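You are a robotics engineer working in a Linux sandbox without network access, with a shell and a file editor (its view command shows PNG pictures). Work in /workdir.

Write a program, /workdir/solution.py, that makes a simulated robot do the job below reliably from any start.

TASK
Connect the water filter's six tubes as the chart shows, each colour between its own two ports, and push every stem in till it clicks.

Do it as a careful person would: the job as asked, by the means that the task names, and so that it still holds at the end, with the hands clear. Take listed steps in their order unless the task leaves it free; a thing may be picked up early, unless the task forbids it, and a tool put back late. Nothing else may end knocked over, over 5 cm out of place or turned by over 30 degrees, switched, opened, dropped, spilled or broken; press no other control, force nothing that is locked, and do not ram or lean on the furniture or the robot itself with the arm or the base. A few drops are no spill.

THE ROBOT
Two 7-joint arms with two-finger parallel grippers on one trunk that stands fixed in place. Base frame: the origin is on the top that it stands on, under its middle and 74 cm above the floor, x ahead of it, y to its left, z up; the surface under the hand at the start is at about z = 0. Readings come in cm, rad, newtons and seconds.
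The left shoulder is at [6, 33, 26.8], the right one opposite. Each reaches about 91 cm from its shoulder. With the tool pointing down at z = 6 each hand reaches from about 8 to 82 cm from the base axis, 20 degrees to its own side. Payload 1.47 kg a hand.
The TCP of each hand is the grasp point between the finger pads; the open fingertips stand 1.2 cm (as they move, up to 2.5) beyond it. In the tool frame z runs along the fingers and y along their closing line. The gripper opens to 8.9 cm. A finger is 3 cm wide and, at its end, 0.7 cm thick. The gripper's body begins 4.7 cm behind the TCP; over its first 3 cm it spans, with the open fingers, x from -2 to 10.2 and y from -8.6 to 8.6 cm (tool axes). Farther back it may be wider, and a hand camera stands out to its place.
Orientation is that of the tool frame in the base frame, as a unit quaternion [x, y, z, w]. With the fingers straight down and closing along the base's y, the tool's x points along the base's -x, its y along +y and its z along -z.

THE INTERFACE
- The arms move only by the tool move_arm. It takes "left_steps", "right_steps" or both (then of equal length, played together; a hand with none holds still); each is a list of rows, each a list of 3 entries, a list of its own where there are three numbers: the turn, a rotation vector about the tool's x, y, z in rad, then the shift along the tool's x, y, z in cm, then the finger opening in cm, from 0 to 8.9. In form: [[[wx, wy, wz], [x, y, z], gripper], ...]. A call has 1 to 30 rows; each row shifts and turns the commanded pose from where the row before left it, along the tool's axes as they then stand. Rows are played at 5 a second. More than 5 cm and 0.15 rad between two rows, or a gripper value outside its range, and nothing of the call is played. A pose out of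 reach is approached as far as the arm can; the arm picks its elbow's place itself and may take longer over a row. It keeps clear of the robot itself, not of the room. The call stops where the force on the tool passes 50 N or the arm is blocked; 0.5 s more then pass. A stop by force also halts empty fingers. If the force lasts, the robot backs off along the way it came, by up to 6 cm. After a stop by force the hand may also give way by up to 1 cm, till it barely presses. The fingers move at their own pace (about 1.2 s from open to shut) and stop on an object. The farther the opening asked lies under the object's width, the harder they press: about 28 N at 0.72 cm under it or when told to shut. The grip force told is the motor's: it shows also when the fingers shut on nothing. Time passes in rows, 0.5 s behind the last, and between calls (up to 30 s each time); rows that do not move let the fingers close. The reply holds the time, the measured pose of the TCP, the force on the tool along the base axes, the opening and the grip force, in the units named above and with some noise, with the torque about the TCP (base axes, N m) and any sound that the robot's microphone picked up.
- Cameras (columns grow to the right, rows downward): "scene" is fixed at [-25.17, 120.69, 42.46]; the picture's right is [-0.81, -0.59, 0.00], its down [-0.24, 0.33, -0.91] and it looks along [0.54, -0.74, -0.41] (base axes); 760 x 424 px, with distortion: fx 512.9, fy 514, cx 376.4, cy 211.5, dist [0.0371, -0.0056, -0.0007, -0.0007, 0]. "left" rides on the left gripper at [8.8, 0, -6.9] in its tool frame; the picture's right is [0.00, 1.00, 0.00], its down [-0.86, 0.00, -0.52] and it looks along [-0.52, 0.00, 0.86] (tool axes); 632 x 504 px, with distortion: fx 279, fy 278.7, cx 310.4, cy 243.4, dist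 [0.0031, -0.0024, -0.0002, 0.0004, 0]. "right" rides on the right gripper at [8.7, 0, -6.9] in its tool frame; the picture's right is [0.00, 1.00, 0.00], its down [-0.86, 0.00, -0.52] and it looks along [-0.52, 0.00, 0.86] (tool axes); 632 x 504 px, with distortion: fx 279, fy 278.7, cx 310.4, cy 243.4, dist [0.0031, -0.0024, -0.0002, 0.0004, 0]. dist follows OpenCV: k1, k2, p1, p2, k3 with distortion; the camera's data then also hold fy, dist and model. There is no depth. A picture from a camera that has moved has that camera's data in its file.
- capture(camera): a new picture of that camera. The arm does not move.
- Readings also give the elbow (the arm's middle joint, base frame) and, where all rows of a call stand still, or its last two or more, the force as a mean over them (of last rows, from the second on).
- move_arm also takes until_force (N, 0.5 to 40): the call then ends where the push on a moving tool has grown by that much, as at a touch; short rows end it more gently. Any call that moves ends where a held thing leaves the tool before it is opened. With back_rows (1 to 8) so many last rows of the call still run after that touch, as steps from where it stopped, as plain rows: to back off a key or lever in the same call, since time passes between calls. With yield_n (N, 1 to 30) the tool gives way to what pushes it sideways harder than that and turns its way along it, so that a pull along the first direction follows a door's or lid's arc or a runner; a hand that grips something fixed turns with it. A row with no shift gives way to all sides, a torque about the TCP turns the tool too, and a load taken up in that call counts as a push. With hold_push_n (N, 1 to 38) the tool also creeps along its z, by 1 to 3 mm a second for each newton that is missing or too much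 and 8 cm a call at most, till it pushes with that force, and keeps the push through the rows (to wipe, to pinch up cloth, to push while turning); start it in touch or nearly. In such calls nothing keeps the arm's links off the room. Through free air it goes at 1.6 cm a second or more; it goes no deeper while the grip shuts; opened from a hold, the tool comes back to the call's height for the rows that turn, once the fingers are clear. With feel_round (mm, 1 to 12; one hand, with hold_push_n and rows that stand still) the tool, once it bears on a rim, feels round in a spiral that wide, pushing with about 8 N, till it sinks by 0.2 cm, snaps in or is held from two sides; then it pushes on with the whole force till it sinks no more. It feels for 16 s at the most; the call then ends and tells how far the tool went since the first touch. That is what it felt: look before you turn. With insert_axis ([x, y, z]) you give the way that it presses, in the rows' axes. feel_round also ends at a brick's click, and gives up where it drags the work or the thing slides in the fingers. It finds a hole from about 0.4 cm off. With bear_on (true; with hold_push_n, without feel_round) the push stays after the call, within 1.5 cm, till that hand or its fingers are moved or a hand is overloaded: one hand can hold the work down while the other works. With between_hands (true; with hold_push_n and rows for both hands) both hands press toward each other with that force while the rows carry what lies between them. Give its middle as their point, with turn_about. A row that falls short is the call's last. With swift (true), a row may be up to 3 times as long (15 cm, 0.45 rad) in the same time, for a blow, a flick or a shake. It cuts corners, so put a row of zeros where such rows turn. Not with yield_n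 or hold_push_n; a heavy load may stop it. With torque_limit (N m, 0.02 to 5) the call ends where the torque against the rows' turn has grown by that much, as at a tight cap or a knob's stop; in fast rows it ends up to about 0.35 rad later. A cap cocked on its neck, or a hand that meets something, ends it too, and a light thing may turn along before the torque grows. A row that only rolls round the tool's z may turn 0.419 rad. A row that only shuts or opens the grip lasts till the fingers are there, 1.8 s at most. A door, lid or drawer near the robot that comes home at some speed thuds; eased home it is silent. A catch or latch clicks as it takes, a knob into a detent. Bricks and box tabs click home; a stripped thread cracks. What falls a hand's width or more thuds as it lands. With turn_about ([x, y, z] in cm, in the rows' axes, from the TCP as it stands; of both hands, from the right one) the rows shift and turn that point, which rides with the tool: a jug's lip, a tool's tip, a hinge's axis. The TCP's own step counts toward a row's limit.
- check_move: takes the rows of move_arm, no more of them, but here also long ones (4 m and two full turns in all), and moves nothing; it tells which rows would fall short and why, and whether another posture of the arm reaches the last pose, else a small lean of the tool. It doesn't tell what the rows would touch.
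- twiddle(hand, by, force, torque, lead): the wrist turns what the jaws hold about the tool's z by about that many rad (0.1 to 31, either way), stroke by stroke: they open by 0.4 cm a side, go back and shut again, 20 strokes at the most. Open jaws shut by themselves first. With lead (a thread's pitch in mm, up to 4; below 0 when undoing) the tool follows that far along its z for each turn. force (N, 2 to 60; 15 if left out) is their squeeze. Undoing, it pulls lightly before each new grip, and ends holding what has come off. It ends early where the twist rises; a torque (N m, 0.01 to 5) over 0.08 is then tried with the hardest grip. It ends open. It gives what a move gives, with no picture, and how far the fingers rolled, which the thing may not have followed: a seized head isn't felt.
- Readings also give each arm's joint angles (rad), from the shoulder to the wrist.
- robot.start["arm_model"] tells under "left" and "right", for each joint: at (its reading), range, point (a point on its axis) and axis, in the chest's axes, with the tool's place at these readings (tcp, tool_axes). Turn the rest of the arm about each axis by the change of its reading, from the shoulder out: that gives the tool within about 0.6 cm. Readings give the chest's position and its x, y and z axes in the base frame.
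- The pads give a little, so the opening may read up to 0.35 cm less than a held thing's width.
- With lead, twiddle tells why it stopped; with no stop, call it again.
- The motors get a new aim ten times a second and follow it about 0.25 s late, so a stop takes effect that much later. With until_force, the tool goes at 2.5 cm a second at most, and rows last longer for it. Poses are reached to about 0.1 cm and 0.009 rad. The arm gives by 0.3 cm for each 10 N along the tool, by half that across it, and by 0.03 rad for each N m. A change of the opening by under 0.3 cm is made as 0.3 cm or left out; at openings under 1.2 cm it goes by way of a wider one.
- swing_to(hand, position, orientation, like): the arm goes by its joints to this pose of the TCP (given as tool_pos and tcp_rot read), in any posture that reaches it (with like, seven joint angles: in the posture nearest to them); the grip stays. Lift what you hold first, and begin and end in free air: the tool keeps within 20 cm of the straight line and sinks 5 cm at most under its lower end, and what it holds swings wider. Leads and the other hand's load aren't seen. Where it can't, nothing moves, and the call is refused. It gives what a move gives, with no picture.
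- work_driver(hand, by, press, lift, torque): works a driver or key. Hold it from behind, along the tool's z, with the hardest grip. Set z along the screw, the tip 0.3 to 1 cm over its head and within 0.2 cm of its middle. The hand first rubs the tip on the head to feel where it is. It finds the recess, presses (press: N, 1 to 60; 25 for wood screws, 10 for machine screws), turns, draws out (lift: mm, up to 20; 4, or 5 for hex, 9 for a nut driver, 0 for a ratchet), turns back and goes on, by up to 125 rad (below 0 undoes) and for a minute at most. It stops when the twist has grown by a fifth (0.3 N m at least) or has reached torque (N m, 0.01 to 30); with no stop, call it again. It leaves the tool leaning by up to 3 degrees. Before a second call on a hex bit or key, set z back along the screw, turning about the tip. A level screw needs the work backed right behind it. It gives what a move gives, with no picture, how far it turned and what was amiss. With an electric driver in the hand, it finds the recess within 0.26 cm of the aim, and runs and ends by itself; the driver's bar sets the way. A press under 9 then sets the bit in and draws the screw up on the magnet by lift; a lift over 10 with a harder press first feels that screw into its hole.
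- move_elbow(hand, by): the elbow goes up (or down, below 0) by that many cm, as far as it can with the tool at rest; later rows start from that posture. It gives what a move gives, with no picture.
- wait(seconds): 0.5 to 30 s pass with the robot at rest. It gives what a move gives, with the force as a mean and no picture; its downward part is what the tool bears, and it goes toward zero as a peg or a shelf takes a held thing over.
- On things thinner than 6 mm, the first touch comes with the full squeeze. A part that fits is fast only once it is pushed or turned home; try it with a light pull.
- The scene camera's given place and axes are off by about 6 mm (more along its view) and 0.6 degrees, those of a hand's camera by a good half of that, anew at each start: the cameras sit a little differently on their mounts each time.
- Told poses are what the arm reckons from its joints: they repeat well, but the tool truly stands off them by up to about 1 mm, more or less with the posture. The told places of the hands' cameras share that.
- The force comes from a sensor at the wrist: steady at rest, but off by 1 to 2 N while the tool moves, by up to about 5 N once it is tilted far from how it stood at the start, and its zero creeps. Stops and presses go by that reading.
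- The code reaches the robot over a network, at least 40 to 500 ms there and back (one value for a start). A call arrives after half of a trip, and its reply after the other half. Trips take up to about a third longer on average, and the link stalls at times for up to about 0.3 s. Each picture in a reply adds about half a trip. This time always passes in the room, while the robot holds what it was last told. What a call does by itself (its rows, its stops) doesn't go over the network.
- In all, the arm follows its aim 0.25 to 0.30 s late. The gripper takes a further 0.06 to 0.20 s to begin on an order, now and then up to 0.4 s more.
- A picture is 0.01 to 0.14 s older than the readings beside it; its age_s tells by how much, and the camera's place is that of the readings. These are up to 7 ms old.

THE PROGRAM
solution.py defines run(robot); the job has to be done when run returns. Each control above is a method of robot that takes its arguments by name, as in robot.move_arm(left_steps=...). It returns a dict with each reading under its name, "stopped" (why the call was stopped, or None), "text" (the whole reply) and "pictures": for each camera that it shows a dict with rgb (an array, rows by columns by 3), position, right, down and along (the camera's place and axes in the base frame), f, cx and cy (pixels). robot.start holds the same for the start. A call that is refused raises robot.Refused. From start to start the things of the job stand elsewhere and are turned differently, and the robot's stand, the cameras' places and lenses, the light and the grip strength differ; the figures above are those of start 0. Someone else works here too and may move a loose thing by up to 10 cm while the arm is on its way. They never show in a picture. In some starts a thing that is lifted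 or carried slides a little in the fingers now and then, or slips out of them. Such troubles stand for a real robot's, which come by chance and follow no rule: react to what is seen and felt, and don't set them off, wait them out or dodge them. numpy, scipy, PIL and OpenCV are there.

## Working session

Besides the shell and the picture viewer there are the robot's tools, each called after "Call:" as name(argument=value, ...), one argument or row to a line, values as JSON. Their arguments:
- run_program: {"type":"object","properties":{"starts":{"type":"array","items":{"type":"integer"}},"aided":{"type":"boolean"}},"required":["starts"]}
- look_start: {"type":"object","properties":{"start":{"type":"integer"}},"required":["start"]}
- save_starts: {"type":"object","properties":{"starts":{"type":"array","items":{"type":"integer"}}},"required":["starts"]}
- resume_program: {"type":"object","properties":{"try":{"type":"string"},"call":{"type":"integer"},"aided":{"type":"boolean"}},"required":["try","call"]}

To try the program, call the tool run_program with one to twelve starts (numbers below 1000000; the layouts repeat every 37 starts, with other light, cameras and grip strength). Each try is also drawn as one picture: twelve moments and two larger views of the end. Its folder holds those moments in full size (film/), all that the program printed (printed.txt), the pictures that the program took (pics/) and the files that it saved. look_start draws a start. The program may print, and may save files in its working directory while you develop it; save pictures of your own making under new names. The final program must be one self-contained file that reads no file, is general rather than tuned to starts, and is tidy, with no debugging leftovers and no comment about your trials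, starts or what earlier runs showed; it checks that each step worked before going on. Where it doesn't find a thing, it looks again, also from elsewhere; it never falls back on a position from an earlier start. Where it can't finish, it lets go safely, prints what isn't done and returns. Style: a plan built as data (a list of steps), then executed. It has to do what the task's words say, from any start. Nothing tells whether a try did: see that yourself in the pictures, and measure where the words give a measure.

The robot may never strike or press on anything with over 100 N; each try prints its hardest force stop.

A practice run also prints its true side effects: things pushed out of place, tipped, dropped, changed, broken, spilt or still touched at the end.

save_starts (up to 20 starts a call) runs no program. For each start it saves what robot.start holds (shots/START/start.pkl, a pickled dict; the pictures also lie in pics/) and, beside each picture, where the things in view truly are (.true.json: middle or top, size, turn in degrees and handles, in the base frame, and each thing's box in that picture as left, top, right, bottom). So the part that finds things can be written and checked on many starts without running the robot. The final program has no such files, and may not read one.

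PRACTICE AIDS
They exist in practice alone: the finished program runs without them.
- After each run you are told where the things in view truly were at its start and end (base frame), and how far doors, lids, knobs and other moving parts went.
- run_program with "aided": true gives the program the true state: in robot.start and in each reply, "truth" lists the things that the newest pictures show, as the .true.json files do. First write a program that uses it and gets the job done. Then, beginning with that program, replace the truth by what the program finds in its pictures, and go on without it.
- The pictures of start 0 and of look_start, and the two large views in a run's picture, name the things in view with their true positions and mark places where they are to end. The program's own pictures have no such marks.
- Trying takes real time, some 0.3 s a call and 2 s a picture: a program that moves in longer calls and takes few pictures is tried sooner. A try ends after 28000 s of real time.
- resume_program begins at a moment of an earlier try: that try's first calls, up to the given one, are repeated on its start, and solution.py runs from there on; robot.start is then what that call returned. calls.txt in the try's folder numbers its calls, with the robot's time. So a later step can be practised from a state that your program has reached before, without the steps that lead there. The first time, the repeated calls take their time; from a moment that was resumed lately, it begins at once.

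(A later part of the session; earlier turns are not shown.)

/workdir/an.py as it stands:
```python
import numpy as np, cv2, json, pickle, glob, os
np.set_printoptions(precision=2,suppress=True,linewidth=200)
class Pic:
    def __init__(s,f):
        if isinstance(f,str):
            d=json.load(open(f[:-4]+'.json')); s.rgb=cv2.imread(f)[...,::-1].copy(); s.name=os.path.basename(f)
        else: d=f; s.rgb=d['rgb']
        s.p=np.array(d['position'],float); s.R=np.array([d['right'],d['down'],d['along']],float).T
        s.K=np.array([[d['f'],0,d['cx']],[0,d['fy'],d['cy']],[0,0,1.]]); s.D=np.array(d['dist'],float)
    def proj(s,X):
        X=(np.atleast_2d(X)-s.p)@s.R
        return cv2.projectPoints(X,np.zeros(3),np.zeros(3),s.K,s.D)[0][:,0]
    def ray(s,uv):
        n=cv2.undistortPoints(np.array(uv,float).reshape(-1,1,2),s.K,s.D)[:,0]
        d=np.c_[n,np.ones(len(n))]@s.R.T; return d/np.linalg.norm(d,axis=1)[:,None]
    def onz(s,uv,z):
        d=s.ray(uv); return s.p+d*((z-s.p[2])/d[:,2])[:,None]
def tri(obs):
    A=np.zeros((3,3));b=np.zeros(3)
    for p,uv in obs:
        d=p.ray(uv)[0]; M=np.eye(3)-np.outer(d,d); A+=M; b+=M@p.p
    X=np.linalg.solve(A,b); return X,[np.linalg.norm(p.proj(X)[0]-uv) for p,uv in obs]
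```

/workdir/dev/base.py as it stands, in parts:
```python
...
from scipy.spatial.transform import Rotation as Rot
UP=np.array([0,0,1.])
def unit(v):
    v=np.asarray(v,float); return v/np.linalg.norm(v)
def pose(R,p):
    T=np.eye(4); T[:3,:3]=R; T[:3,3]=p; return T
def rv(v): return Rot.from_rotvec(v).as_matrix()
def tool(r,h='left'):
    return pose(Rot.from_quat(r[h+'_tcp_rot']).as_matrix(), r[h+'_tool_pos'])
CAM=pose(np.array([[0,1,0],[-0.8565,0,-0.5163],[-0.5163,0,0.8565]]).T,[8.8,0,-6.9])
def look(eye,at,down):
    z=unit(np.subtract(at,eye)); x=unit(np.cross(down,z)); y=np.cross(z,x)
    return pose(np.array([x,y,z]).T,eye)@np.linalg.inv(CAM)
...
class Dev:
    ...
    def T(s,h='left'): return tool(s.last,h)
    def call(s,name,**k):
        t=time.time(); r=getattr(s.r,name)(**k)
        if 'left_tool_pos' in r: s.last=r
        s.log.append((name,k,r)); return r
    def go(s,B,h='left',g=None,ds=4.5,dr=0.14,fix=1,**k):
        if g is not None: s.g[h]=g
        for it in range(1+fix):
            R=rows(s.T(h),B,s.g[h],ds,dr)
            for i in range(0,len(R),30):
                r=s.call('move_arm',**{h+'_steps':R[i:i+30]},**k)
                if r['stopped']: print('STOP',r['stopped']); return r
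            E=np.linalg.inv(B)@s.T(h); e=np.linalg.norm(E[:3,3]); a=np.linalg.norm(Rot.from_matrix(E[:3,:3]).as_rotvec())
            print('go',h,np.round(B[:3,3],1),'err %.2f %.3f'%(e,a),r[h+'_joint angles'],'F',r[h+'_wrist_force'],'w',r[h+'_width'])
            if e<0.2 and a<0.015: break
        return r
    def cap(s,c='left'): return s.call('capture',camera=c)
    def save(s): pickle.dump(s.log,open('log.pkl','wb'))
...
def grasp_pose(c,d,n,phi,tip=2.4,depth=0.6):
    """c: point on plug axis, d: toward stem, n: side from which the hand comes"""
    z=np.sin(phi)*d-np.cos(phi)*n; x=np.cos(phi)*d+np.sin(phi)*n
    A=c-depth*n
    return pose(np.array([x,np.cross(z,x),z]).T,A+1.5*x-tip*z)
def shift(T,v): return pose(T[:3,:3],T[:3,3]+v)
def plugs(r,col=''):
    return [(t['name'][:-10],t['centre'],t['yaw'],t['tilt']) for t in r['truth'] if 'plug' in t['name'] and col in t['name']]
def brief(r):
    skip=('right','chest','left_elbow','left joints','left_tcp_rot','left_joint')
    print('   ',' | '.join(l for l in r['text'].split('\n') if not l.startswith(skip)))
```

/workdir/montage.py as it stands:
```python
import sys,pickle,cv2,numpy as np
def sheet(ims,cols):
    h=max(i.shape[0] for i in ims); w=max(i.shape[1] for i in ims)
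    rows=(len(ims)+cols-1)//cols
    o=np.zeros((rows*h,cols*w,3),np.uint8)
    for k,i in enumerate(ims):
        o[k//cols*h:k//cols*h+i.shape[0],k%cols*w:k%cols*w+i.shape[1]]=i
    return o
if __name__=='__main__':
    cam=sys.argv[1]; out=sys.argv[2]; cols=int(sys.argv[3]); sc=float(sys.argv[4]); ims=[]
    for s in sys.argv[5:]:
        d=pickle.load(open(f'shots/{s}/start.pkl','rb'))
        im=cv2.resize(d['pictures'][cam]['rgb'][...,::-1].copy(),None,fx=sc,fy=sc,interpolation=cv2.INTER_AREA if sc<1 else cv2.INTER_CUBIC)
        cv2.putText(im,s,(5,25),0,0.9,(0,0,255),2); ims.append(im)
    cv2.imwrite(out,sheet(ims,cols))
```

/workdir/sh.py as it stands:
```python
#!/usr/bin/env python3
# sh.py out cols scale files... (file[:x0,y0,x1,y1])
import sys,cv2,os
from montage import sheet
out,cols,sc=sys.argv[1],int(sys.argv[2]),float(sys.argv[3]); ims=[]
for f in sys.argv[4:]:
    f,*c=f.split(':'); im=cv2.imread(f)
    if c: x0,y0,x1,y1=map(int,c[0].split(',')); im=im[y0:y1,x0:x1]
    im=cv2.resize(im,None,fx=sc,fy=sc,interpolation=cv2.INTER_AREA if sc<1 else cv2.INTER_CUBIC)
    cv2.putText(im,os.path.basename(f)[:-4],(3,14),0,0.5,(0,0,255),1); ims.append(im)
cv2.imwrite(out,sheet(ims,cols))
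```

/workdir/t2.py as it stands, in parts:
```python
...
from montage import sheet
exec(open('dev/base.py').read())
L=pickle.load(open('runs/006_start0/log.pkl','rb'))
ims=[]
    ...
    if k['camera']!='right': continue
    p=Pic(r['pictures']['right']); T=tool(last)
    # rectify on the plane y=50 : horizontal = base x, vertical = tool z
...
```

View /workdir/v/a.png

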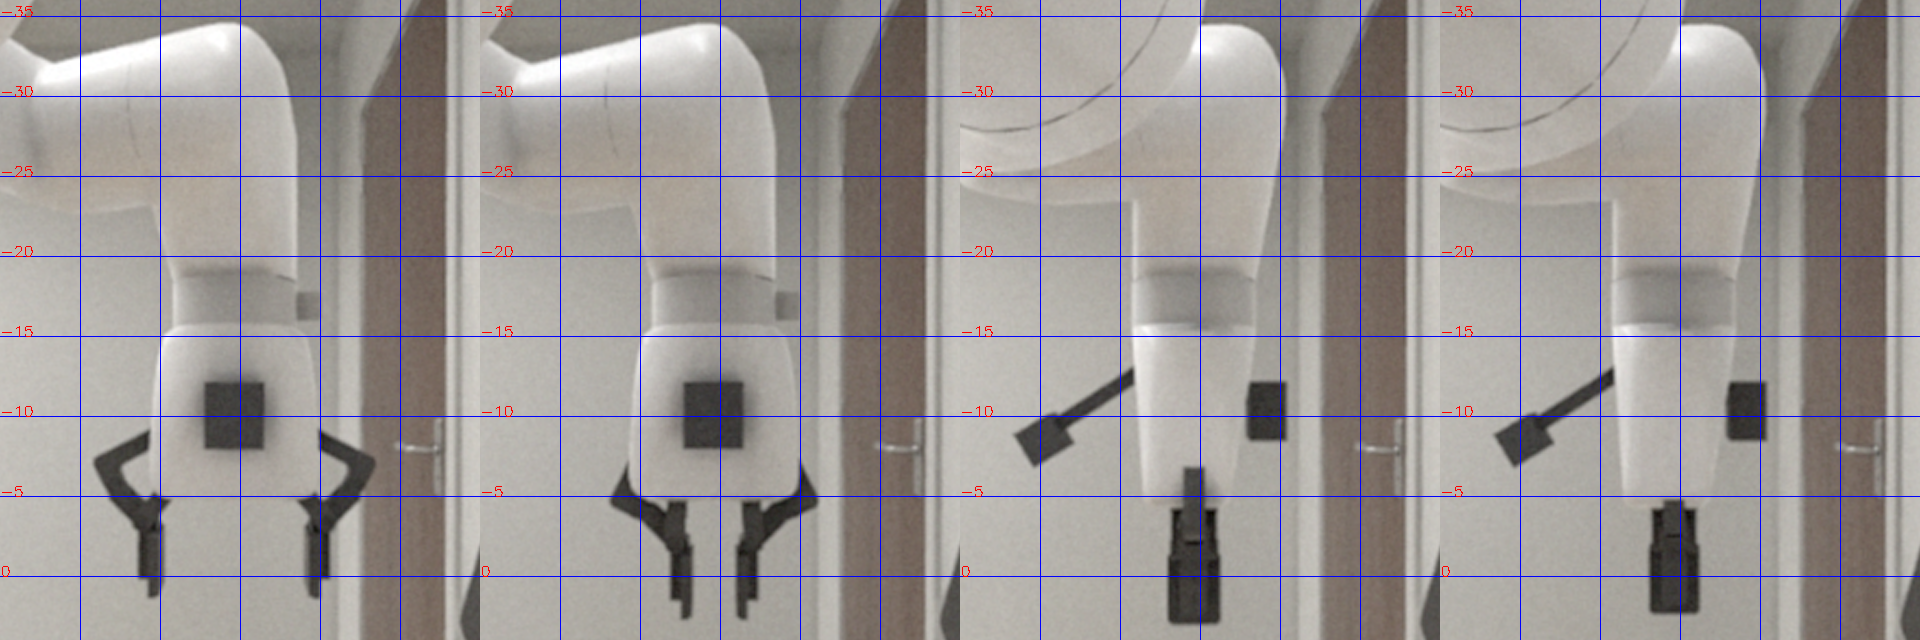

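```bash
cd /workdir; cat > t3.py <<'E'
from an import *
import sys
from scipy.optimize import least_squares
exec(open('dev/base.py').read())
X0=dict(sup=(33.67,68.36),sedin=(22.09,60.41),carout=(22.08,52.94),memin=(22.12,44.15),polin=(22.12,35.36),fau=(26.71,27.48),drain=(36.7,27.47),pure=(39.28,42.03),waste=(39.23,46.25),carin=(39.24,52.93),sedout=(39.22,60.4),polout=(39.32,35.32))
N=list(X0); X0=np.array([[*X0[k],6.05] for k in N])
L=pickle.load(open('runs/006_start0/log.pkl','rb'))+pickle.load(open('runs/003_start0/log.pkl','rb'))
P=[]
for name,k,r in L:
    if name=='move_arm': last=r; continue
    if name=='capture' and k['camera']=='left':
        p=Pic(r['pictures']['left']); p.T=tool(last); P.append(p)
        M=np.linalg.inv(p.T)@pose(p.R,p.p); print(M[:3,3],Rot.from_matrix(CAM[:3,:3].T@M[:3,:3]).as_rotvec()*57.3)
S=20
def find(p,X,w=0.8):
    n=int((w+0.8)*S); g=np.arange(-n,n+1)/S; A,B=np.meshgrid(g,g)
    uv=p.proj(X+np.c_[A.ravel(),B.ravel(),0*A.ravel()]).reshape(*A.shape,2).astype(np.float32)
    if uv.min()<0 or uv[...,0].max()>631 or uv[...,1].max()>440: return None
    im=cv2.remap(cv2.cvtColor(p.rgb,cv2.COLOR_RGB2GRAY).astype(np.float32),uv[...,0],uv[...,1],cv2.INTER_CUBIC)
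    t=np.arange(-14,15)/S; r=np.hypot(*np.meshgrid(t,t)); tm=cv2.GaussianBlur(np.clip((r-0.345)*S+.5,0,1).astype(np.float32),(0,0),1.2)
    c=cv2.matchTemplate(im,tm,cv2.TM_CCOEFF_NORMED,mask=(r<=0.7).astype(np.float32)); c=np.nan_to_num(c,posinf=0,neginf=0)
    j,i=np.unravel_index(c.argmax(),c.shape)
    if c[j,i]<0.88 or min(i,j)<1 or max(i,j)>c.shape[0]-2: return None
    sub=lambda a,b,c:(a-c)/(2*(a-2*b+c))
    m=c.shape[0]//2
    return p.proj(X+np.array([i-m+sub(*c[j,i-1:i+2]),j-m+sub(*c[j-1:j+2,i]),0])/S)[0]
obs=[(i,k,uv) for i,p in enumerate(P) for k,X in enumerate(X0) for uv in [find(p,X)] if uv is not None]
print(len(obs),len(P))
import copy
def cams(x):
    out=[]
    for p in P:
        q=copy.copy(p); q.p=p.p+p.R@x[:3]; q.R=p.R@rv(x[3:6]); out.append(q)
    return out
def res(x,O):
    C=cams(x); X=x[6:].reshape(-1,3)
    return np.concatenate([C[i].proj(X[k])[0]-uv for i,k,uv in O]+[x[:3]/2,x[3:6]/.05])
for O in (obs,[o for o in obs if o[0]<8]):
    s=least_squares(res,np.r_[np.zeros(6),X0.ravel()],args=(O,),loss='soft_l1',f_scale=.5)
    print(s.x[:3],s.x[3:6]*57.3,'rms',np.sqrt(np.mean(s.fun**2)))
    for k,X in zip(N,s.x[6:].reshape(-1,3)): print(k,X,end='; ')
    print()
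    e=s.fun[:-6].reshape(-1,2); I=np.array([o[0] for o in O])
    for i in np.unique(I): print(i,(I==i).sum(),e[I==i].mean(0),e[I==i].std(0),end=' | ')
    print()
E
python3 t3.py
```

```text
[ 8.86  0.08 -6.85] [-0.05 -0.06 -0.06]
[ 8.89  0.08 -6.84] [-0.14  0.07  0.01]
[ 8.85  0.01 -6.85] [ 0.07  0.03 -0.13]
[ 8.77  0.05 -6.85] [ 0.07  0.1  -0.04]
[ 8.73  0.07 -6.86] [-0.02 -0.01 -0.08]
[ 8.87 -0.05 -6.86] [-0.1   0.08 -0.07]
[ 8.87 -0.06 -6.84] [-0.02  0.06 -0.09]
[ 8.78 -0.06 -6.94] [-0.09  0.   -0.01]
[ 8.85  0.05 -6.83] [-0.07 -0.01  0.04]
[ 8.84  0.08 -6.84] [ 0.01 -0.06 -0.1 ]
[ 8.85  0.06 -6.87] [ 0.02  0.09 -0.  ]
[ 8.84  0.03 -6.86] [ 0.02 -0.1  -0.05]
[ 8.84  0.11 -6.84] [ 0.05 -0.14 -0.15]
[ 8.88  0.05 -6.85] [-0.09  0.08 -0.11]
[ 8.84  0.08 -6.86] [-0.02 -0.01 -0.03]
[ 8.81  0.07 -6.89] [-0.07 -0.09 -0.12]
[ 8.85  0.07 -6.87] [-0.05  0.11 -0.09]
[ 8.83  0.07 -6.87] [ 0.05 -0.15 -0.08]
158 18
[ 0.19  0.58 -0.18] [ 0.26 -0.21  0.07] rms 0.2565177837451825
sup [34.12 68.5   6.26]; sedin [22.52 60.52  6.27]; carout [22.51 53.03  6.28]; memin [22.5  44.23  6.27]; polin [22.48 35.44  6.27]; fau [27.06 27.55  6.28]; drain [37.05 27.52  6.26]; pure [39.66 42.1   6.28]; waste [39.67 46.3   6.27]; carin [39.67 53.    6.3 ]; sedout [39.68 60.48  6.29]; polout [39.65 35.41  6.27]; 
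0 10 [0.05 0.02] [0.04 0.07] | 1 8 [-0.12 -0.02] [0.06 0.06] | 2 10 [0.17 0.19] [0.13 0.11] | 3 10 [0.1 0.4] [0.09 0.22] | 4 6 [-0.17  0.3 ] [0.06 0.21] | 5 8 [ 0.44 -0.17] [0.14 0.21] | 6 8 [0.11 0.6 ] [0.12 0.18] | 7 10 [-0.04 -0.17] [0.13 0.15] | 8 10 [0.26 0.2 ] [0.07 0.06] | 9 10 [0.27 0.09] [0.09 0.08] | 10 5 [-0.32 -0.07] [0.08 0.08] | 11 10 [ 0.17 -0.05] [0.08 0.07] | 12 8 [-0.16  0.12] [0.11 0.07] | 13 7 [-0.25 -0.18] [0.2  0.19] | 14 10 [-0.22 -0.18] [0.09 0.07] | 15 7 [-0.09 -0.63] [0.1  0.11] | 16 12 [-0.06 -0.29] [0.05 0.14] | 17 9 [-0.08  0.03] [0.11 0.07] | 
[ 0.22  0.6  -0.12] [ 0.32 -0.25  0.01] rms 0.19952029846541702
sup [34.08 68.49  6.2 ]; sedin [22.51 60.52  6.22]; carout [22.49 52.98  6.26]; memin [22.5  44.22  6.26]; polin [22.48 35.44  6.21]; fau [27.08 27.6   6.32]; drain [37.05 27.54  6.21]; pure [39.65 42.11  6.23]; waste [39.65 46.32  6.22]; carin [39.65 53.    6.24]; sedout [39.66 60.48  6.21]; polout [39.65 35.44  6.24]; 
0 10 [0.02 0.02] [0.12 0.06] | 1 8 [-0.14 -0.36] [0.09 0.15] | 2 10 [0.06 0.01] [0.1  0.11] | 3 10 [-0.    0.24] [0.09 0.17] | 4 6 [-0.06 -0.  ] [0.06 0.2 ] | 5 8 [ 0.21 -0.18] [0.1  0.09] | 6 8 [-0.06  0.39] [0.07 0.15] | 7 10 [-0.01 -0.1 ] [0.13 0.1 ] | 
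```

```bash
cd /workdir; cat > dev/kin.py <<'E'
def turns(axis, angles):
    """Rotation matrices about one axis by many angles."""
    k = np.array([[0, -axis[2], axis[1]], [axis[2], 0, -axis[0]], [-axis[1], axis[0], 0]])
    a = np.asarray(angles)[..., None, None]
    return np.eye(3) + np.sin(a) * k + (1 - np.cos(a)) * (k @ k)


class Kinematics:
    """The left arm's joints and links, for many postures at once."""

    def __init__(self, start):
        model = start["arm_model"]["left"]
        axes, origin = np.array(start["chest axes"]).T, np.array(start["chest position"])
        self.at = np.array(model["at"])
        self.low, self.high = np.array(model["range"]).T
        self.points = np.array(model["point"]) @ axes.T + origin
        self.axes = np.array([unit(a) for a in model["axis"]]) @ axes.T
        self.tool = pose(Rot.from_matrix(axes @ np.array(model["tool_axes"]).T).as_matrix(),
                         axes @ np.array(model["tcp"]) + origin)

    def forward(self, q):
        """Tool poses, joint points and joint axes of the postures q."""
        n = len(q)
        R, t = np.tile(np.eye(3), (n, 1, 1)), np.zeros((n, 3))
        points, axes = np.empty((n, 7, 3)), np.empty((n, 7, 3))
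        for i in range(7):
            points[:, i], axes[:, i] = R @ self.points[i] + t, R @ self.axes[i]
            R = R @ turns(self.axes[i], q[:, i] - self.at[i])
            t = points[:, i] - R @ self.points[i]
        T = np.tile(np.eye(4), (n, 1, 1))
        T[:, :3, :3], T[:, :3, 3] = R, t
        return T @ self.tool, points, axes

    def solve(self, goals, q, rounds=40, ease=0.3):
        """Postures for the goal poses, starting from q, and which of them reach."""
        q = np.array(q, float)
        for k in range(rounds + 1):
            T, points, axes = self.forward(q)
            turn = Rot.from_matrix(goals[:, :3, :3] @ T[:, :3, :3].transpose(0, 2, 1)).as_rotvec()
            miss = np.c_[(goals[:, :3, 3] - T[:, :3, 3]) / 30, turn]
            if k == rounds:
                return q, np.linalg.norm(miss, axis=1) < 0.006
            J = np.concatenate([np.cross(axes, T[:, None, :3, 3] - points) / 30, axes], 2)
            push = np.maximum(self.low + 0.6 - q, 0) - np.maximum(q - self.high + 0.6, 0)
            push[:, [1, 2]] -= 0.15 * q[:, [1, 2]]
            push *= ease * (k < rounds - 2)
            rest = miss - np.einsum("nij,ni->nj", J, push)
            gram = J.transpose(0, 2, 1) @ J + 0.001 * np.eye(6)
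            step = push + (J @ np.linalg.solve(gram, rest[..., None]))[..., 0]
            step /= np.maximum(1, np.abs(step).max(1, keepdims=True) / 0.5)
            q = np.clip(q + step, self.low + 0.08, self.high - 0.08)

    def seeds(self, goals):
        """Elbow-up first guesses for each goal, one for each way to hold the wrist."""
        wrist = goals[:, :3, 3] - 25 * goals[:, :3, 2] - self.points[0]
        heading = -np.arctan2(wrist[:, 1], wrist[:, 0])
        ways = [(j5, j6, j7) for j5, j6 in ((0, 1.4), (1.6, 1.2), (-1.6, 1.2), (0, -0.6)) for j7 in (-2, 0, 2)]
        q = np.tile([[0, -0.2, 0, 2.1, *w] for w in ways], (len(goals), 1, 1))
        q[:, :, 0] = np.clip(heading, -2.6, 2.6)[:, None]
        return q

    def slack(self, q):
        """How far the nearest joint is from its stop."""
        return np.minimum(q - self.low, self.high - q).min(-1)
E
cat > t4.py <<'E'
from an import *
exec(open('dev/base.py').read()); exec(open('dev/kin.py').read())
st=pickle.load(open('shots/0/start.pkl','rb')); K=Kinematics(st)
ports=dict(sup=(34.1,68.5),sedin=(22.5,60.5),carout=(22.5,53),memin=(22.5,44.2),polin=(22.5,35.4),fau=(27.1,27.5),drain=(37,27.5),pure=(39.65,42.1),sedout=(39.65,60.5))
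for n,p in ports.items():
    t=time.time()
    G=np.array([grasp_pose(np.array([*p,7.6]),-UP,np.array([np.cos(a),np.sin(a),0]),np.radians(55)) for a in np.radians(np.arange(0,360,20))])
    S=K.seeds(G); q,ok=K.solve(np.repeat(G,12,0),S.reshape(-1,7))
    sl=np.where(ok,K.slack(q),-1).reshape(-1,12)
    print(n,sl.max(1),ok.reshape(-1,12).sum(1),'%.2f'%(time.time()-t))
E
python3 t4.py
```

```text
sup [1.4  1.44 1.39 1.38 1.43 1.43 1.24 1.03 0.83 0.77 0.72 0.65 0.69 0.67 0.77 0.85 1.06 1.2 ] [10  9 10 10  9 10 11 10  9  9 11 11 12 11 10 10 11 12] 0.10
sedin [0.82 0.94 1.01 1.04 1.01 0.93 0.8  0.64 0.48 0.46 0.5  0.34 0.27 0.35 0.39 0.46 0.5  0.66] [11 11 12 12 12 11 11 11 10 10  7  8  6  9  7 10 10 11] 0.10
carout [0.66 0.75 0.79 0.8  0.75 0.66 0.54 0.4  0.36 0.32 0.24 0.1  0.1  0.23 0.32 0.36 0.4  0.54] [12 12 12 12 12 12 12 11 10  1  3  3  3  3  1 10 11 12] 0.10
memin [ 0.53  0.58  0.58  0.55  0.49  0.39  0.27  0.25  0.23 -1.   -1.   -1.   -1.    0.18  0.23  0.26  0.34  0.45] [12 12 12 12 12 12 11 10  1  0  0  0  0  1  1 11 12 12] 0.10
polin [ 0.47  0.47  0.43  0.37  0.27  0.2   0.18  0.17 -1.   -1.   -1.   -1.    0.19  0.18  0.2   0.29  0.38  0.44] [12 12 12 12 12 11  1  1  0  0  0  0  1  1 12 12 12 12] 0.10
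fau [ 0.64  0.59  0.51  0.39  0.3   0.27  0.2  -1.   -1.   -1.    0.09  0.25  0.29  0.32  0.45  0.55  0.62  0.65] [12 12 12 12 11  4  1  0  0  0  1  1 11 11 12 12 12 12] 0.10
drain [1.01 0.96 0.85 0.71 0.56 0.47 0.43 0.4  0.28 0.28 0.4  0.43 0.47 0.56 0.72 0.86 0.96 1.01] [12 12 11 12 11 10  9  7  7  7  7 10 10 11 12 11 12 12] 0.10
pure [1.14 1.15 1.11 1.01 0.87 0.7  0.53 0.51 0.52 0.41 0.38 0.46 0.48 0.52 0.61 0.79 0.94 1.07] [12 12 12 11 12 11 10 10  8  9  7 12  9 10 10 12 11 11] 0.10
sedout [1.42 1.46 1.44 1.46 1.41 1.24 1.04 0.84 0.71 0.7  0.56 0.33 0.56 0.7  0.72 0.92 1.09 1.25] [ 9 10 10 10  9 11 12 10 10 10 11  5 11 10 10 10 12 10] 0.10
```

```bash
cd /workdir; cat > dev/body.py <<'E'
def hand_balls(width):
    """Balls (x, y, z, radius) that fill the hand in the tool frame; the first FINGER_BALLS are the fingers."""
    w = width / 2
    tip = 2.5 - 1.3 * (width / 8.9) ** 3
    balls = []
    for side in (-1, 1):
        balls += [(x, side * (w + 0.35), tip - 0.35, 0.35) for x in (-1.15, -0.4, 0.4, 1.15)]
        balls += [(x, side * (w + 0.65), tip - z, 0.65) for x in (-0.85, 0.85) for z in (1.5, 2.6, 3.8, 5.2)]
    for side in (-1, 1):
        balls += [(0, side * (w + 2.4), tip - 5.9, 1.0), (0, side * (0.75 * w + 4.7), tip - 7.4, 1.1)]
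        balls += [(x, side * y, -5.8, 1.2) for x in (-1.5, 1.5) for y in (1.4, 4.1)]
        balls += [(0, side * 2.6, -7.8, 3.0), (0, side * 1.9, -10.5, 3.5), (0, side * 1.2, -13.2, 4.0)]
        balls += [(-4.7, side * 0.8, z, 1.4) for z in (-9.4, -11.3)]
    balls += [(9.4, 0, -8.5, 2.2), (7, 0, -10.4, 0.9), (5, 0, -11.8, 0.9)]
    balls += [(0, 0, -17.3, 4.4), (0, 0, -21, 4.7), (0, 0, -25, 5.2), (0, 0, -29.5, 5.6)]
    return np.array(balls)


FINGER_BALLS = 24


def place(T, points):
    """Points given in the frames T, in the base frame."""
    return points @ np.swapaxes(T[..., :3, :3], -1, -2) + T[..., None, :3, 3]


def to_segment(p, a, b):
    """Distance of the points p from the line piece a-b."""
    ab = b - a
    t = np.clip(((p - a) * ab).sum(-1) / (ab * ab).sum(-1), 0, 1)
    return np.linalg.norm(p - a - t[..., None] * ab, axis=-1)


def to_box(p, low, high):
    """Distance of the points p from a box, below zero inside it."""
    out = np.maximum(np.asarray(low) - p, p - np.asarray(high))
    return np.linalg.norm(np.maximum(out, 0), axis=-1) + np.minimum(out.max(-1), 0)


def arm_balls(points, axes):
    """Balls along the wrist and the forearm of each posture."""
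    elbow, wrist, across = points[:, 3], points[:, 5], axes[:, 5]
    centres = [wrist - 4 * across, wrist + 4 * across] + [wrist + t * (elbow - wrist) for t in (0.25, 0.5, 0.75, 1)]
    return np.stack(centres, 1), np.array([6, 6, 8, 7.5, 7.5, 9])
E
cat > dev/e5.py <<'E'
PORT=dict(sup=(34.12,68.5),sedin=(22.52,60.52),carout=(22.5,53.02),memin=(22.5,44.23),polin=(22.48,35.44),fau=(27.06,27.55),drain=(37.05,27.52),pure=(39.66,42.1),waste=(39.67,46.3),carin=(39.67,53.),sedout=(39.68,60.48),polout=(39.65,35.41))
PORT={k:np.array([*v,6.25]) for k,v in PORT.items()}
def az(a): return np.array([np.cos(np.radians(a)),np.sin(np.radians(a)),0])
def best_q(K,T,near=None):
    S=K.seeds(T[None])[0]; q,ok=K.solve(np.repeat(T[None],len(S),0),S)
    sc=np.where(ok,np.minimum(K.slack(q),.7),-9)
    if near is not None: sc=sc-0.03*np.abs(q-near).sum(1)
    return q[sc.argmax()]
def swing(d,K,T):
    q=best_q(K,T,np.array(d.last['left_joint angles']))
    r=d.call('swing_to',hand='left',position=T[:3,3].tolist(),orientation=Rot.from_matrix(T[:3,:3]).as_quat().tolist(),like=q.tolist())
    print('swing',np.round(q,2),r['left_joint angles'],r['stopped'],r['clock'],np.round(d.T()[:3,3]-T[:3,3],2))
def pick(d,K,c,ax,phi):
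    c=np.array(c); G=grasp_pose(c-0.9*ax,ax,UP,phi,tip=2.5,depth=0.5)
    d.g['left']=2.4; d.call('move_arm',left_steps=[[[0,0,0],[0,0,0],2.4]])
    swing(d,K,shift(G,[0,0,25]))
    d.go(shift(G,[0,0,1.5])); d.go(G,ds=0.4,fix=0); brief(d.go(G,g=0,fix=0)); d.cap()
    d.go(shift(G,[0,0,30]),fix=0); d.cap()
    return G
def run(robot):
    d=Dev(robot); K=Kinematics(robot.start); phi=np.radians(55)
    try:
        d.go(pose(d.T('right')[:3,:3],[30,8,35]),'right')
        d.go(look([30,5,40],[30,55,15],[0,0,-1]),'right')
        pick(d,K,[18.3,80.4,0.7],-az(-11),phi)
        r=d.cap('scene'); print(plugs(r,'black'))
        I=grasp_pose(PORT['sup']+[0,0,3.6],-UP,az(100),phi,tip=2.5,depth=0.5)
        swing(d,K,shift(I,[0,0,25]))
        for k in range(3): r=d.call('wait',seconds=0.5); r=d.cap('scene'); print(plugs(r,'black'))
        d.go(I); d.cap(); d.cap('right'); r=d.cap('scene'); print(plugs(r,'black'))
        ax=I[:3,:3].T@-UP
        r=d.call('move_arm',left_steps=[[[0,0,0],[0,0,0],0]]*5,hold_push_n=25,feel_round=4,insert_axis=ax.tolist()); brief(r)
        d.cap(); d.cap('right'); r=d.cap('scene'); print(plugs(r,'black'))
    finally:
        d.save()
E
cat dev/base.py dev/kin.py dev/e5.py > solution.py
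```

```text
(no output)
```

Call:
run_program(
  starts=[0],
  aided=true,
)

```text
start 0: the program ran to its end; ended at 33 s after 26 calls; force stops 0; side effects: ro black a is still touched; picture: runs/007_start0/film.png
truly, at the start (base frame, cm): red tube middle [19.7, 83.1, 0.4]; red stem plug middle [7.2, 85.2, 0.7], turned 80.0 degrees; red stem plug middle [32.3, 81.0, 0.7], turned 80.0 degrees; yellow tube middle [31.5, 7.1, 0.5]; yellow stem plug middle [20.8, 7.0, 0.7], turned 90.0 degrees; yellow stem plug middle [42.2, 7.1, 0.7], turned 90.0 degrees; green tube middle [30.4, 84.6, 0.5]; green stem plug middle [19.8, 84.1, 0.7], turned 93.0 degrees; green stem plug middle [41.1, 85.2, 0.7], turned 93.0 degrees; blue tube middle [39.8, 19.1, 0.4]; blue stem plug middle [25.1, 18.5, 0.7], turned 92.0 degrees; blue stem plug middle [54.4, 19.6, 0.7], turned 92.0 degrees; black tube middle [32.7, 77.4, 0.4]; black stem plug middle [18.3, 80.4, 0.7], turned 79.0 degrees; black stem plug middle [47.1, 74.5, 0.7], turned 79.0 degrees; white tube middle [22.5, 15.8, 0.4]
truly, at the end (base frame, cm): red tube middle [19.7, 83.1, 0.4]; red stem plug middle [7.2, 85.2, 0.7], turned 80.0 degrees; red stem plug middle [32.3, 81.0, 0.7], turned 80.0 degrees; yellow tube middle [31.5, 7.1, 0.5]; yellow stem plug middle [20.8, 7.0, 0.7], turned 90.0 degrees; yellow stem plug middle [42.2, 7.1, 0.7], turned 90.0 degrees; green tube middle [30.4, 84.6, 0.5]; green stem plug middle [19.8, 84.1, 0.7], turned 93.0 degrees; green stem plug middle [41.1, 85.2, 0.7], turned 93.0 degrees; blue tube middle [39.8, 19.1, 0.4]; blue stem plug middle [25.1, 18.5, 0.7], turned 92.0 degrees; black tube middle [35.9, 59.5, 12.9]; black stem plug middle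 [34.2, 68.5, 6.8], turned 10.0 degrees; black stem plug middle [38.2, 47.0, 8.3], turned 10.0 degrees; white tube middle [22.5, 15.8, 0.4]; white stem plug middle [35.0, 13.5, 0.7], turned 80.0 degrees
go right [30.  8. 35.] err 0.10 0.004 [0.712, -0.012, 0.33, 1.703, 0.0, 1.45, -2.101] F [-0.1, 0.3, 0.3] w 8.87
go right [30.  12.6 31.8] err 0.09 0.007 [0.684, -0.178, 0.11, 2.588, 2.274, 1.154, -2.583] F [0.3, -0.7, -2.1] w 8.87
swing [-0.86  0.32 -0.04  1.69 -0.81  1.67  2.2 ] [-0.822, 0.318, -0.079, 1.689, -0.799, 1.667, 2.19] None 9.2 [ 0.07  0.03 -0.02]
go left [20.3 80.   4.4] err 0.11 0.007 [-0.85, 0.686, -0.089, 1.805, -0.813, 1.299, 2.522] F [0.0, 0.2, 0.2] w 2.4
go left [20.3 80.   2.9] err 0.10 0.005 [-0.848, 0.721, -0.094, 1.799, -0.815, 1.276, 2.539] F [-0.1, 0.2, 0.0] w 2.4
go left [20.3 80.   2.9] err 0.05 0.007 [-0.846, 0.721, -0.094, 1.801, -0.819, 1.278, 2.532] F [-0.2, 0.4, -0.2] w 1.39
    clock: 13.9 | left_tool_pos: [20.35, 79.95, 2.86] | left_wrist_force: [-0.2, 0.4, -0.2] | left_moment: [-0.03, 0.02, 0.04] | left_width: 1.39 | left_grip_force: 27.7
go left [20.3 80.  32.9] err 0.16 0.009 [-0.791, 0.288, -0.113, 1.595, -0.798, 1.751, 2.096] F [-0.2, 0.1, -0.4] w 1.39
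[('black', [18.3, 80.6, 30.9], 78.0, 90), ('black', [38.1, 76.3, 12.1], 77.0, 27)]
swing [-1.07  0.41 -0.09  1.15  0.41  2.08  0.69] [-1.087, 0.408, -0.073, 1.155, 0.4, 2.07, 0.691] None 19.7 [-0.01  0.02  0.03]
[('black', [34.1, 68.7, 34.0], 10.0, 1), ('black', [35.8, 47.2, 34.3], 0.0, 49)]
[('black', [34.1, 68.7, 34.0], 10.0, 1), ('black', [36.1, 47.0, 35.0], 2.0, 52)]
[('black', [34.1, 68.7, 34.0], 10.0, 1), ('black', [36.2, 47.0, 35.1], 2.0, 52)]
go left [33.7 70.6 11. ] err 0.12 0.003 [-1.023, 0.515, -0.101, 1.71, 0.394, 1.45, 0.468] F [0.0, 0.5, -0.3] w 1.39
[('black', [34.0, 68.5, 8.9], 10.0, 0), ('black', [37.8, 46.5, 12.3], 9.0, 59)]
    clock: 32.2 | left_tool_pos: [33.8, 70.6, 8.45] | left_wrist_force: [0.5, 0.2, 0.8] | left_mean force: [0.66, 0.27, 9.26] | left_moment: [-0.15, -0.01, 0.01] | left_width: 1.39 | left_grip_force: 28.1 | the left tool went since the first touch: [-0.02, 0.15, -1.04] | heard: snap | stopped in row 5 (left hand): it sank and bears again, or is held from two sides; the commanded pose is now the measured one
[('black', [34.2, 68.5, 6.8], 10.0, 0), ('black', [38.2, 47.0, 8.3], 10.0, 53)]
```

```bash
cd /workdir; P=runs/007_start0/pics; tail -9 runs/007_start0/calls.txt | tr '\n' ';'; python3 sh.py v/a.png 3 0.85 $(ls $P/*.png | tail -6)
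```

```text
18 23.6 s capture;19 25.5 s move_arm;20 25.6 s capture;21 25.8 s capture;22 26.0 s capture;23 32.2 s move_arm;24 32.3 s capture;25 32.5 s capture;26 32.7 s capture;
```

View /workdir/v/a.png

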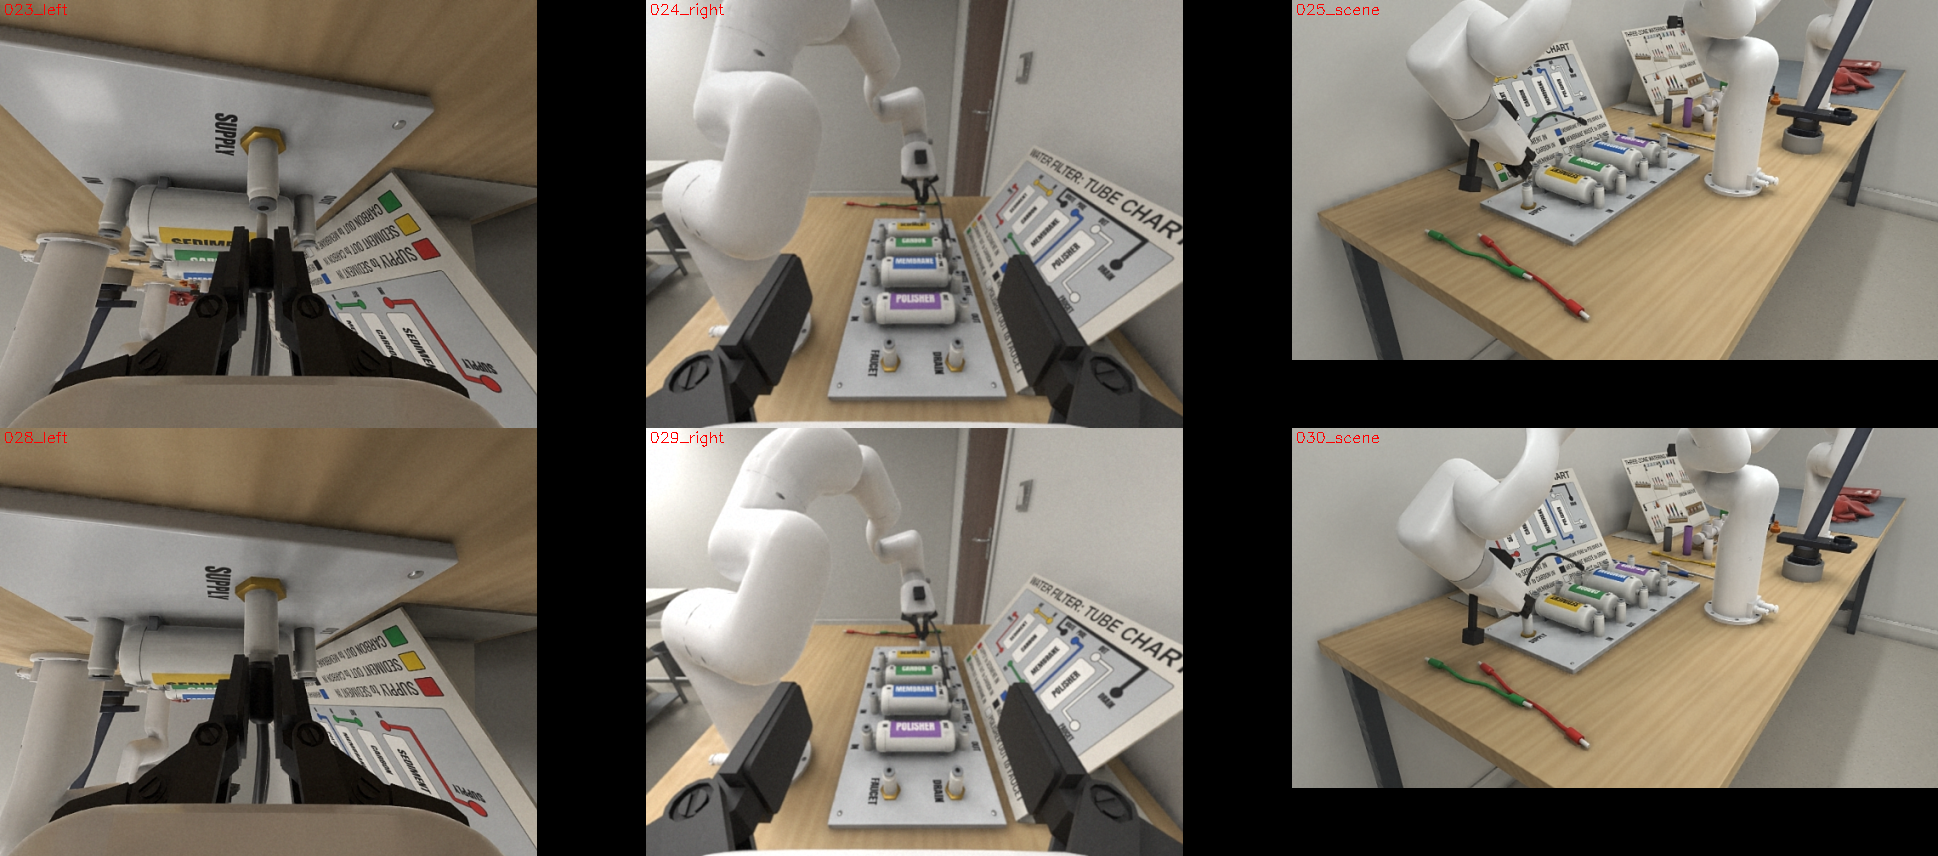

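```bash
cd /workdir; python3 - <<'E'
s=open('dev/e5.py').read()
open('dev/h.py','w').write(s[:s.index('def run(robot)')])
E
cat > dev/e6.py <<'E'
def about(T,c,w): 
    R=rv(w); return pose(R@T[:3,:3],c+R@(T[:3,3]-c))
def run(robot):
    d=Dev(robot); K=Kinematics(robot.start); phi=np.radians(55); d.g['left']=0
    try:
        I=grasp_pose(PORT['sup']+[0.1,0,3.5],-UP,az(100),phi,tip=2.5,depth=0.5)
        n=az(100); y=I[:3,1]
        for off,ang,mode in [(0*n,0*n,'plain'),(0.15*n,0*n,'plain'),(0.3*n,0*n,'feel'),(-0.3*y,0*n,'feel'),(0*n,y*np.radians(6),'feel'),(0*n,y*np.radians(-12),'feel'),(0*n,y*np.radians(18),'feel')]:
            J=shift(about(I,PORT['sup'],ang),off)
            d.go(shift(J,[0,0,0.8]),fix=0); d.go(J,fix=0); d.go(J,fix=0); r=d.cap('scene'); print('TEST',off,ang,mode,plugs(r,'black'))
            ax=J[:3,:3].T@-UP
            if mode=='plain':
                for k in range(5):
                    r=d.call('move_arm',left_steps=[[[0,0,0],(ax*0.25).tolist(),0]]*2+[[[0,0,0],[0,0,0],0]]*2,until_force=25); print('  ',r['left_tool_pos'],r['left_wrist_force'],r.get('heard'),r['stopped'] and r['stopped'][:70])
                    if r['stopped']: break
            else:
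                r=d.call('move_arm',left_steps=[[[0,0,0],[0,0,0],0]]*5,hold_push_n=25,feel_round=4,insert_axis=ax.tolist()); brief(r)
            r=d.cap('scene'); print(plugs(r,'black'))
            for k in range(4):
                r=d.call('move_arm',left_steps=[[[0,0,0],(-ax*0.25).tolist(),0]]*2+[[[0,0,0],[0,0,0],0]]*2); print('   pull',r['left_tool_pos'],r['left_wrist_force'],r.get('heard'),r['stopped'])
    finally:
        d.save()
E
sed -i "s/^            print('go',h/            if VERB: print('go',h/; s/^UP=np.array(\[0,0,1.\])/UP=np.array([0,0,1.]); VERB=0/" dev/base.py
cat dev/base.py dev/kin.py dev/h.py dev/e6.py > solution.py
```

```text
(no output)
```

Call:
resume_program(
  try="007_start0",
  call=19,
  aided=true,
)

```text
start 0: the program ran to its end; ended at 158 s after 78 calls; force stops 0; side effects: ro black a is still touched; picture: runs/008_start0/film.png
truly, at the start (base frame, cm): red tube middle [19.7, 83.1, 0.4]; red stem plug middle [7.2, 85.2, 0.7], turned 80.0 degrees; red stem plug middle [32.3, 81.0, 0.7], turned 80.0 degrees; yellow tube middle [31.5, 7.1, 0.5]; yellow stem plug middle [20.8, 7.0, 0.7], turned 90.0 degrees; yellow stem plug middle [42.2, 7.1, 0.7], turned 90.0 degrees; green tube middle [30.4, 84.6, 0.5]; green stem plug middle [19.8, 84.1, 0.7], turned 93.0 degrees; green stem plug middle [41.1, 85.2, 0.7], turned 93.0 degrees; blue tube middle [39.8, 19.1, 0.4]; blue stem plug middle [25.1, 18.5, 0.7], turned 92.0 degrees; blue stem plug middle [54.4, 19.6, 0.7], turned 92.0 degrees; black tube middle [32.7, 77.4, 0.4]; black stem plug middle [18.3, 80.4, 0.7], turned 79.0 degrees; black stem plug middle [47.1, 74.5, 0.7], turned 79.0 degrees; white tube middle [22.5, 15.8, 0.4]
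truly, at the end (base frame, cm): red tube middle [19.7, 83.1, 0.4]; red stem plug middle [7.2, 85.2, 0.7], turned 80.0 degrees; red stem plug middle [32.3, 81.0, 0.7], turned 80.0 degrees; yellow tube middle [31.5, 7.1, 0.5]; yellow stem plug middle [20.8, 7.0, 0.7], turned 90.0 degrees; yellow stem plug middle [42.2, 7.1, 0.7], turned 90.0 degrees; green tube middle [30.4, 84.6, 0.5]; green stem plug middle [19.8, 84.1, 0.7], turned 93.0 degrees; green stem plug middle [41.1, 85.2, 0.7], turned 93.0 degrees; blue tube middle [39.8, 19.1, 0.4]; blue stem plug middle [25.1, 18.5, 0.7], turned 92.0 degrees; black tube middle [38.2, 53.9, 8.9]; black stem plug middle [34.4, 67.0, 9.2], turned 17.0 degrees; black stem plug middle [42.7, 41.7, 2.6], turned 13.0 degrees; white tube middle [22.5, 15.8, 0.4]; white stem plug middle [35.0, 13.5, 0.7], turned 80.0 degrees
lack', [34.2, 68.4, 9.7], 21.0, 26), ('black', [38.8, 44.8, 6.0], 2.0, 47)]
    clock: 111.7 | left_tool_pos: [33.88, 71.16, 8.41] | left_wrist_force: [0.1, 1.2, 0.0] | left_mean force: [-0.28, 0.02, 7.26] | left_moment: [-0.04, 0.01, 0.01] | left_width: 1.36 | left_grip_force: 28.1 | the left tool went since the first touch: [-0.08, 0.98, -1.3] | stopped in row 5 (left hand): it sank and bears again, or is held from two sides; the commanded pose is now the measured one
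[('black', [34.2, 69.3, 7.0], 21.0, 27), ('black', [38.8, 44.8, 6.2], 3.0, 54)]
   pull [33.85, 71.13, 8.91] [0.0, 0.4, -0.4] None None
   pull [33.78, 71.2, 9.39] [0.0, 0.4, -0.4] None None
   pull [33.82, 71.23, 9.9] [-0.1, 0.5, -0.5] None None
   pull [33.85, 71.23, 10.44] [-0.1, 0.4, -0.4] None None
TEST [-0.  0.  0.] [-2.06257653e-01 -3.63687893e-02 -2.90655708e-18] feel [('black', [34.1, 69.4, 9.7], 23.0, 11), ('black', [39.1, 47.5, 8.0], 4.0, 46)]
    clock: 133.3 | left_tool_pos: [33.24, 72.68, 4.07] | left_wrist_force: [0.2, 0.3, 0.9] | left_mean force: [-0.31, 1.78, 6.05] | left_moment: [-0.1, -0.03, 0.01] | left_width: 1.36 | left_grip_force: 28.0 | the left tool went since the first touch: [-0.44, 0.99, -3.65] | stopped in row 5 (left hand): it sank and bears again, or is held from two sides; the commanded pose is now the measured one
[('black', [33.7, 70.5, 3.4], 25.0, 7), ('black', [40.2, 48.9, 3.9], 10.0, 51)]
   pull [33.19, 72.72, 4.48] [-0.2, 0.6, -0.8] None None
   pull [33.21, 72.75, 5.02] [-0.2, 0.7, -0.7] None None
   pull [33.19, 72.78, 5.49] [-0.1, 0.6, -0.6] None None
   pull [33.19, 72.8, 6.01] [-0.1, 0.5, -0.6] None None
TEST [-0.  0.  0.] [3.09386480e-01 5.45531839e-02 4.35983562e-18] feel [('black', [34.4, 67.5, 9.5], 21.0, 40), ('black', [42.0, 44.5, 2.9], 12.0, 44)]
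    clock: 151.4 | left_tool_pos: [34.18, 68.53, 8.97] | left_wrist_force: [0.5, -0.1, 1.8] | left_mean force: [-0.38, -2.76, 8.25] | left_moment: [0.02, 0.03, 0.0] | left_width: 1.36 | left_grip_force: 27.8 | the left tool went since the first touch: [0.04, -0.52, -0.76] | stopped in row 5 (left hand): it sank and bears again, or is held from two sides; the commanded pose is now the measured one
[('black', [34.4, 66.9, 7.3], 17.0, 59), ('black', [43.0, 40.9, 2.4], 16.0, 65)]
   pull [34.18, 68.52, 9.34] [0.2, 0.2, -0.2] None None
   pull [34.2, 68.52, 9.87] [0.1, 0.1, -0.1] None None
   pull [34.18, 68.59, 10.38] [0.1, 0.1, -0.2] None None
   pull [34.19, 68.63, 10.83] [-0.1, 0.1, -0.3] None None
```

```bash
cd /workdir; head -44 runs/008_start0/printed.txt | cut -c1-420 | sed 's/stopped in row 5 (left hand)://; s/the commanded pose.*//; s/left_//g'
```

```text
TEST [-0.  0.  0.] [-0.  0.  0.] plain [('black', [34.1, 68.6, 8.9], 10.0, 1), ('black', [37.9, 46.9, 10.6], 9.0, 54)]
   [33.84, 70.58, 10.55] [-0.2, 0.6, -0.5] None None
   [33.87, 70.64, 10.45] [-2.1, -2.6, 9.1] None None
   [33.9, 70.68, 10.43] [-3.0, -4.2, 19.2] None None
   [33.88, 70.97, 10.28] [-4.1, -1.8, 24.8] None None
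   [33.86, 71.13, 9.94] [-4.0, 0.4, 26.1] None None
[('black', [34.2, 69.1, 8.4], 10.0, 9), ('black', [40.0, 49.0, 11.7], 18.0, 56)]
   pull [33.86, 71.1, 9.94] [-2.4, 2.6, 16.3] None None
   pull [33.84, 70.96, 9.95] [-0.4, 3.3, 6.5] None None
   pull [33.83, 70.59, 10.01] [0.0, 0.4, -0.6] None None
   pull [33.81, 70.6, 10.49] [-0.2, 0.5, -0.5] None None
TEST [-0.02604723  0.14772116  0.        ] [-0.  0.  0.] plain [('black', [34.2, 68.8, 9.5], 10.0, 4), ('black', [44.3, 49.8, 11.9], 37.0, 55)]
   [33.86, 70.84, 10.53] [-0.1, 0.6, -0.4] None None
   [33.85, 70.84, 10.0] [-0.1, 0.5, -0.6] None None
   [33.87, 70.75, 9.71] [-1.2, -2.3, 4.4] None None
   [33.87, 70.75, 9.36] [-1.7, -1.7, 6.6] None None
   [33.86, 70.71, 8.98] [-3.1, -5.1, 10.4] None None
[('black', [34.2, 68.6, 7.5], 10.0, 4), ('black', [46.2, 50.8, 10.3], 46.0, 56)]
   pull [33.86, 70.7, 8.99] [-0.7, -2.2, -0.4] None None
   pull [33.85, 70.73, 9.57] [-1.1, -2.6, -1.4] None None
   pull [33.87, 70.84, 10.02] [-0.1, 0.5, -0.5] None None
   pull [33.87, 70.85, 10.5] [0.0, 0.5, -0.6] None None
TEST [-0.05209445  0.29544233  0.        ] [-0.  0.  0.] feel [('black', [34.2, 68.9, 9.4], 10.0, 4), ('black', [47.7, 52.3, 12.0], 55.0, 55)]
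    clock: 75.9 | tool_pos: [33.05, 71.28, 8.11] | wrist_force: [-0.3, 0.4, 0.8] | mean force: [0.01, -0.43, 7.18] | moment: [-0.06, 0.02, -0.03] | width: 1.36 | grip_force: 27.9 | the left tool went since the first touch: [-0.79, 0.33, -1.77] |  it sank and bears again, or is held from two sides; 
[('black', [33.4, 69.3, 6.9], 19.0, 10), ('black', [40.3, 48.5, 4.3], 16.0, 43)]
   pull [33.04, 71.3, 8.57] [0.0, 0.6, -0.6] None None
   pull [32.99, 71.34, 9.03] [0.1, 0.4, -0.6] None None
   pull [33.02, 71.35, 9.58] [0.1, 0.4, -0.5] None None
   pull [33.03, 71.37, 9.99] [0.1, 0.5, -0.5] None None
TEST [-2.95442326e-01 -5.20944533e-02 -4.16333634e-18] [-0.  0.  0.] feel [('black', [33.9, 68.6, 9.6], 20.0, 13), ('black', [40.3, 46.9, 7.6], 13.0, 47)]
    clock: 94.5 | tool_pos: [32.78, 70.75, 8.13] | wrist_force: [-0.3, 0.8, 1.7] | mean force: [-0.63, -0.33, 7.18] | moment: [-0.07, -0.01, -0.01] | width: 1.36 | grip_force: 28.0 | the left tool went since the first touch: [-0.73, 0.18, -1.55] |  it sank and bears again, or is held from two sides; 
[('black', [33.1, 68.7, 7.0], 20.0, 17), ('black', [40.7, 46.0, 7.0], 17.0, 55)]
   pull [32.78, 70.76, 8.52] [0.0, 0.5, -0.6] None None
   pull [32.73, 70.82, 9.07] [-0.1, 0.5, -0.6] None None
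   pull [32.72, 70.76, 9.48] [0.0, 0.3, -1.1] None None
   pull [32.75, 70.84, 10.02] [0.0, 0.5, -0.5] None None
TEST [-0.  0.  0.] [1.03128827e-01 1.81843946e-02 1.45327854e-18] feel [('black', [34.2, 68.4, 9.7], 21.0, 26), ('black', [38.8, 44.8, 6.0], 2.0, 47)]
    clock: 111.7 | tool_pos: [33.88, 71.16, 8.41] | wrist_force: [0.1, 1.2, 0.0] | mean force: [-0.28, 0.02, 7.26] | moment: [-0.04, 0.01, 0.01] | width: 1.36 | grip_force: 28.1 | the left tool went since the first touch: [-0.08, 0.98, -1.3] |  it sank and bears again, or is held from two sides; 
[('black', [34.2, 69.3, 7.0], 21.0, 27), ('black', [38.8, 44.8, 6.2], 3.0, 54)]
   pull [33.85, 71.13, 8.91] [0.0, 0.4, -0.4] None None
   pull [33.78, 71.2, 9.39] [0.0, 0.4, -0.4] None None
   pull [33.82, 71.23, 9.9] [-0.1, 0.5, -0.5] None None
   pull [33.85, 71.23, 10.44] [-0.1, 0.4, -0.4] None None
TEST [-0.  0.  0.] [-2.06257653e-01 -3.63687893e-02 -2.90655708e-18] feel [('black', [34.1, 69.4, 9.7], 23.0, 11), ('black', [39.1, 47.5, 8.0], 4.0, 46)]
```

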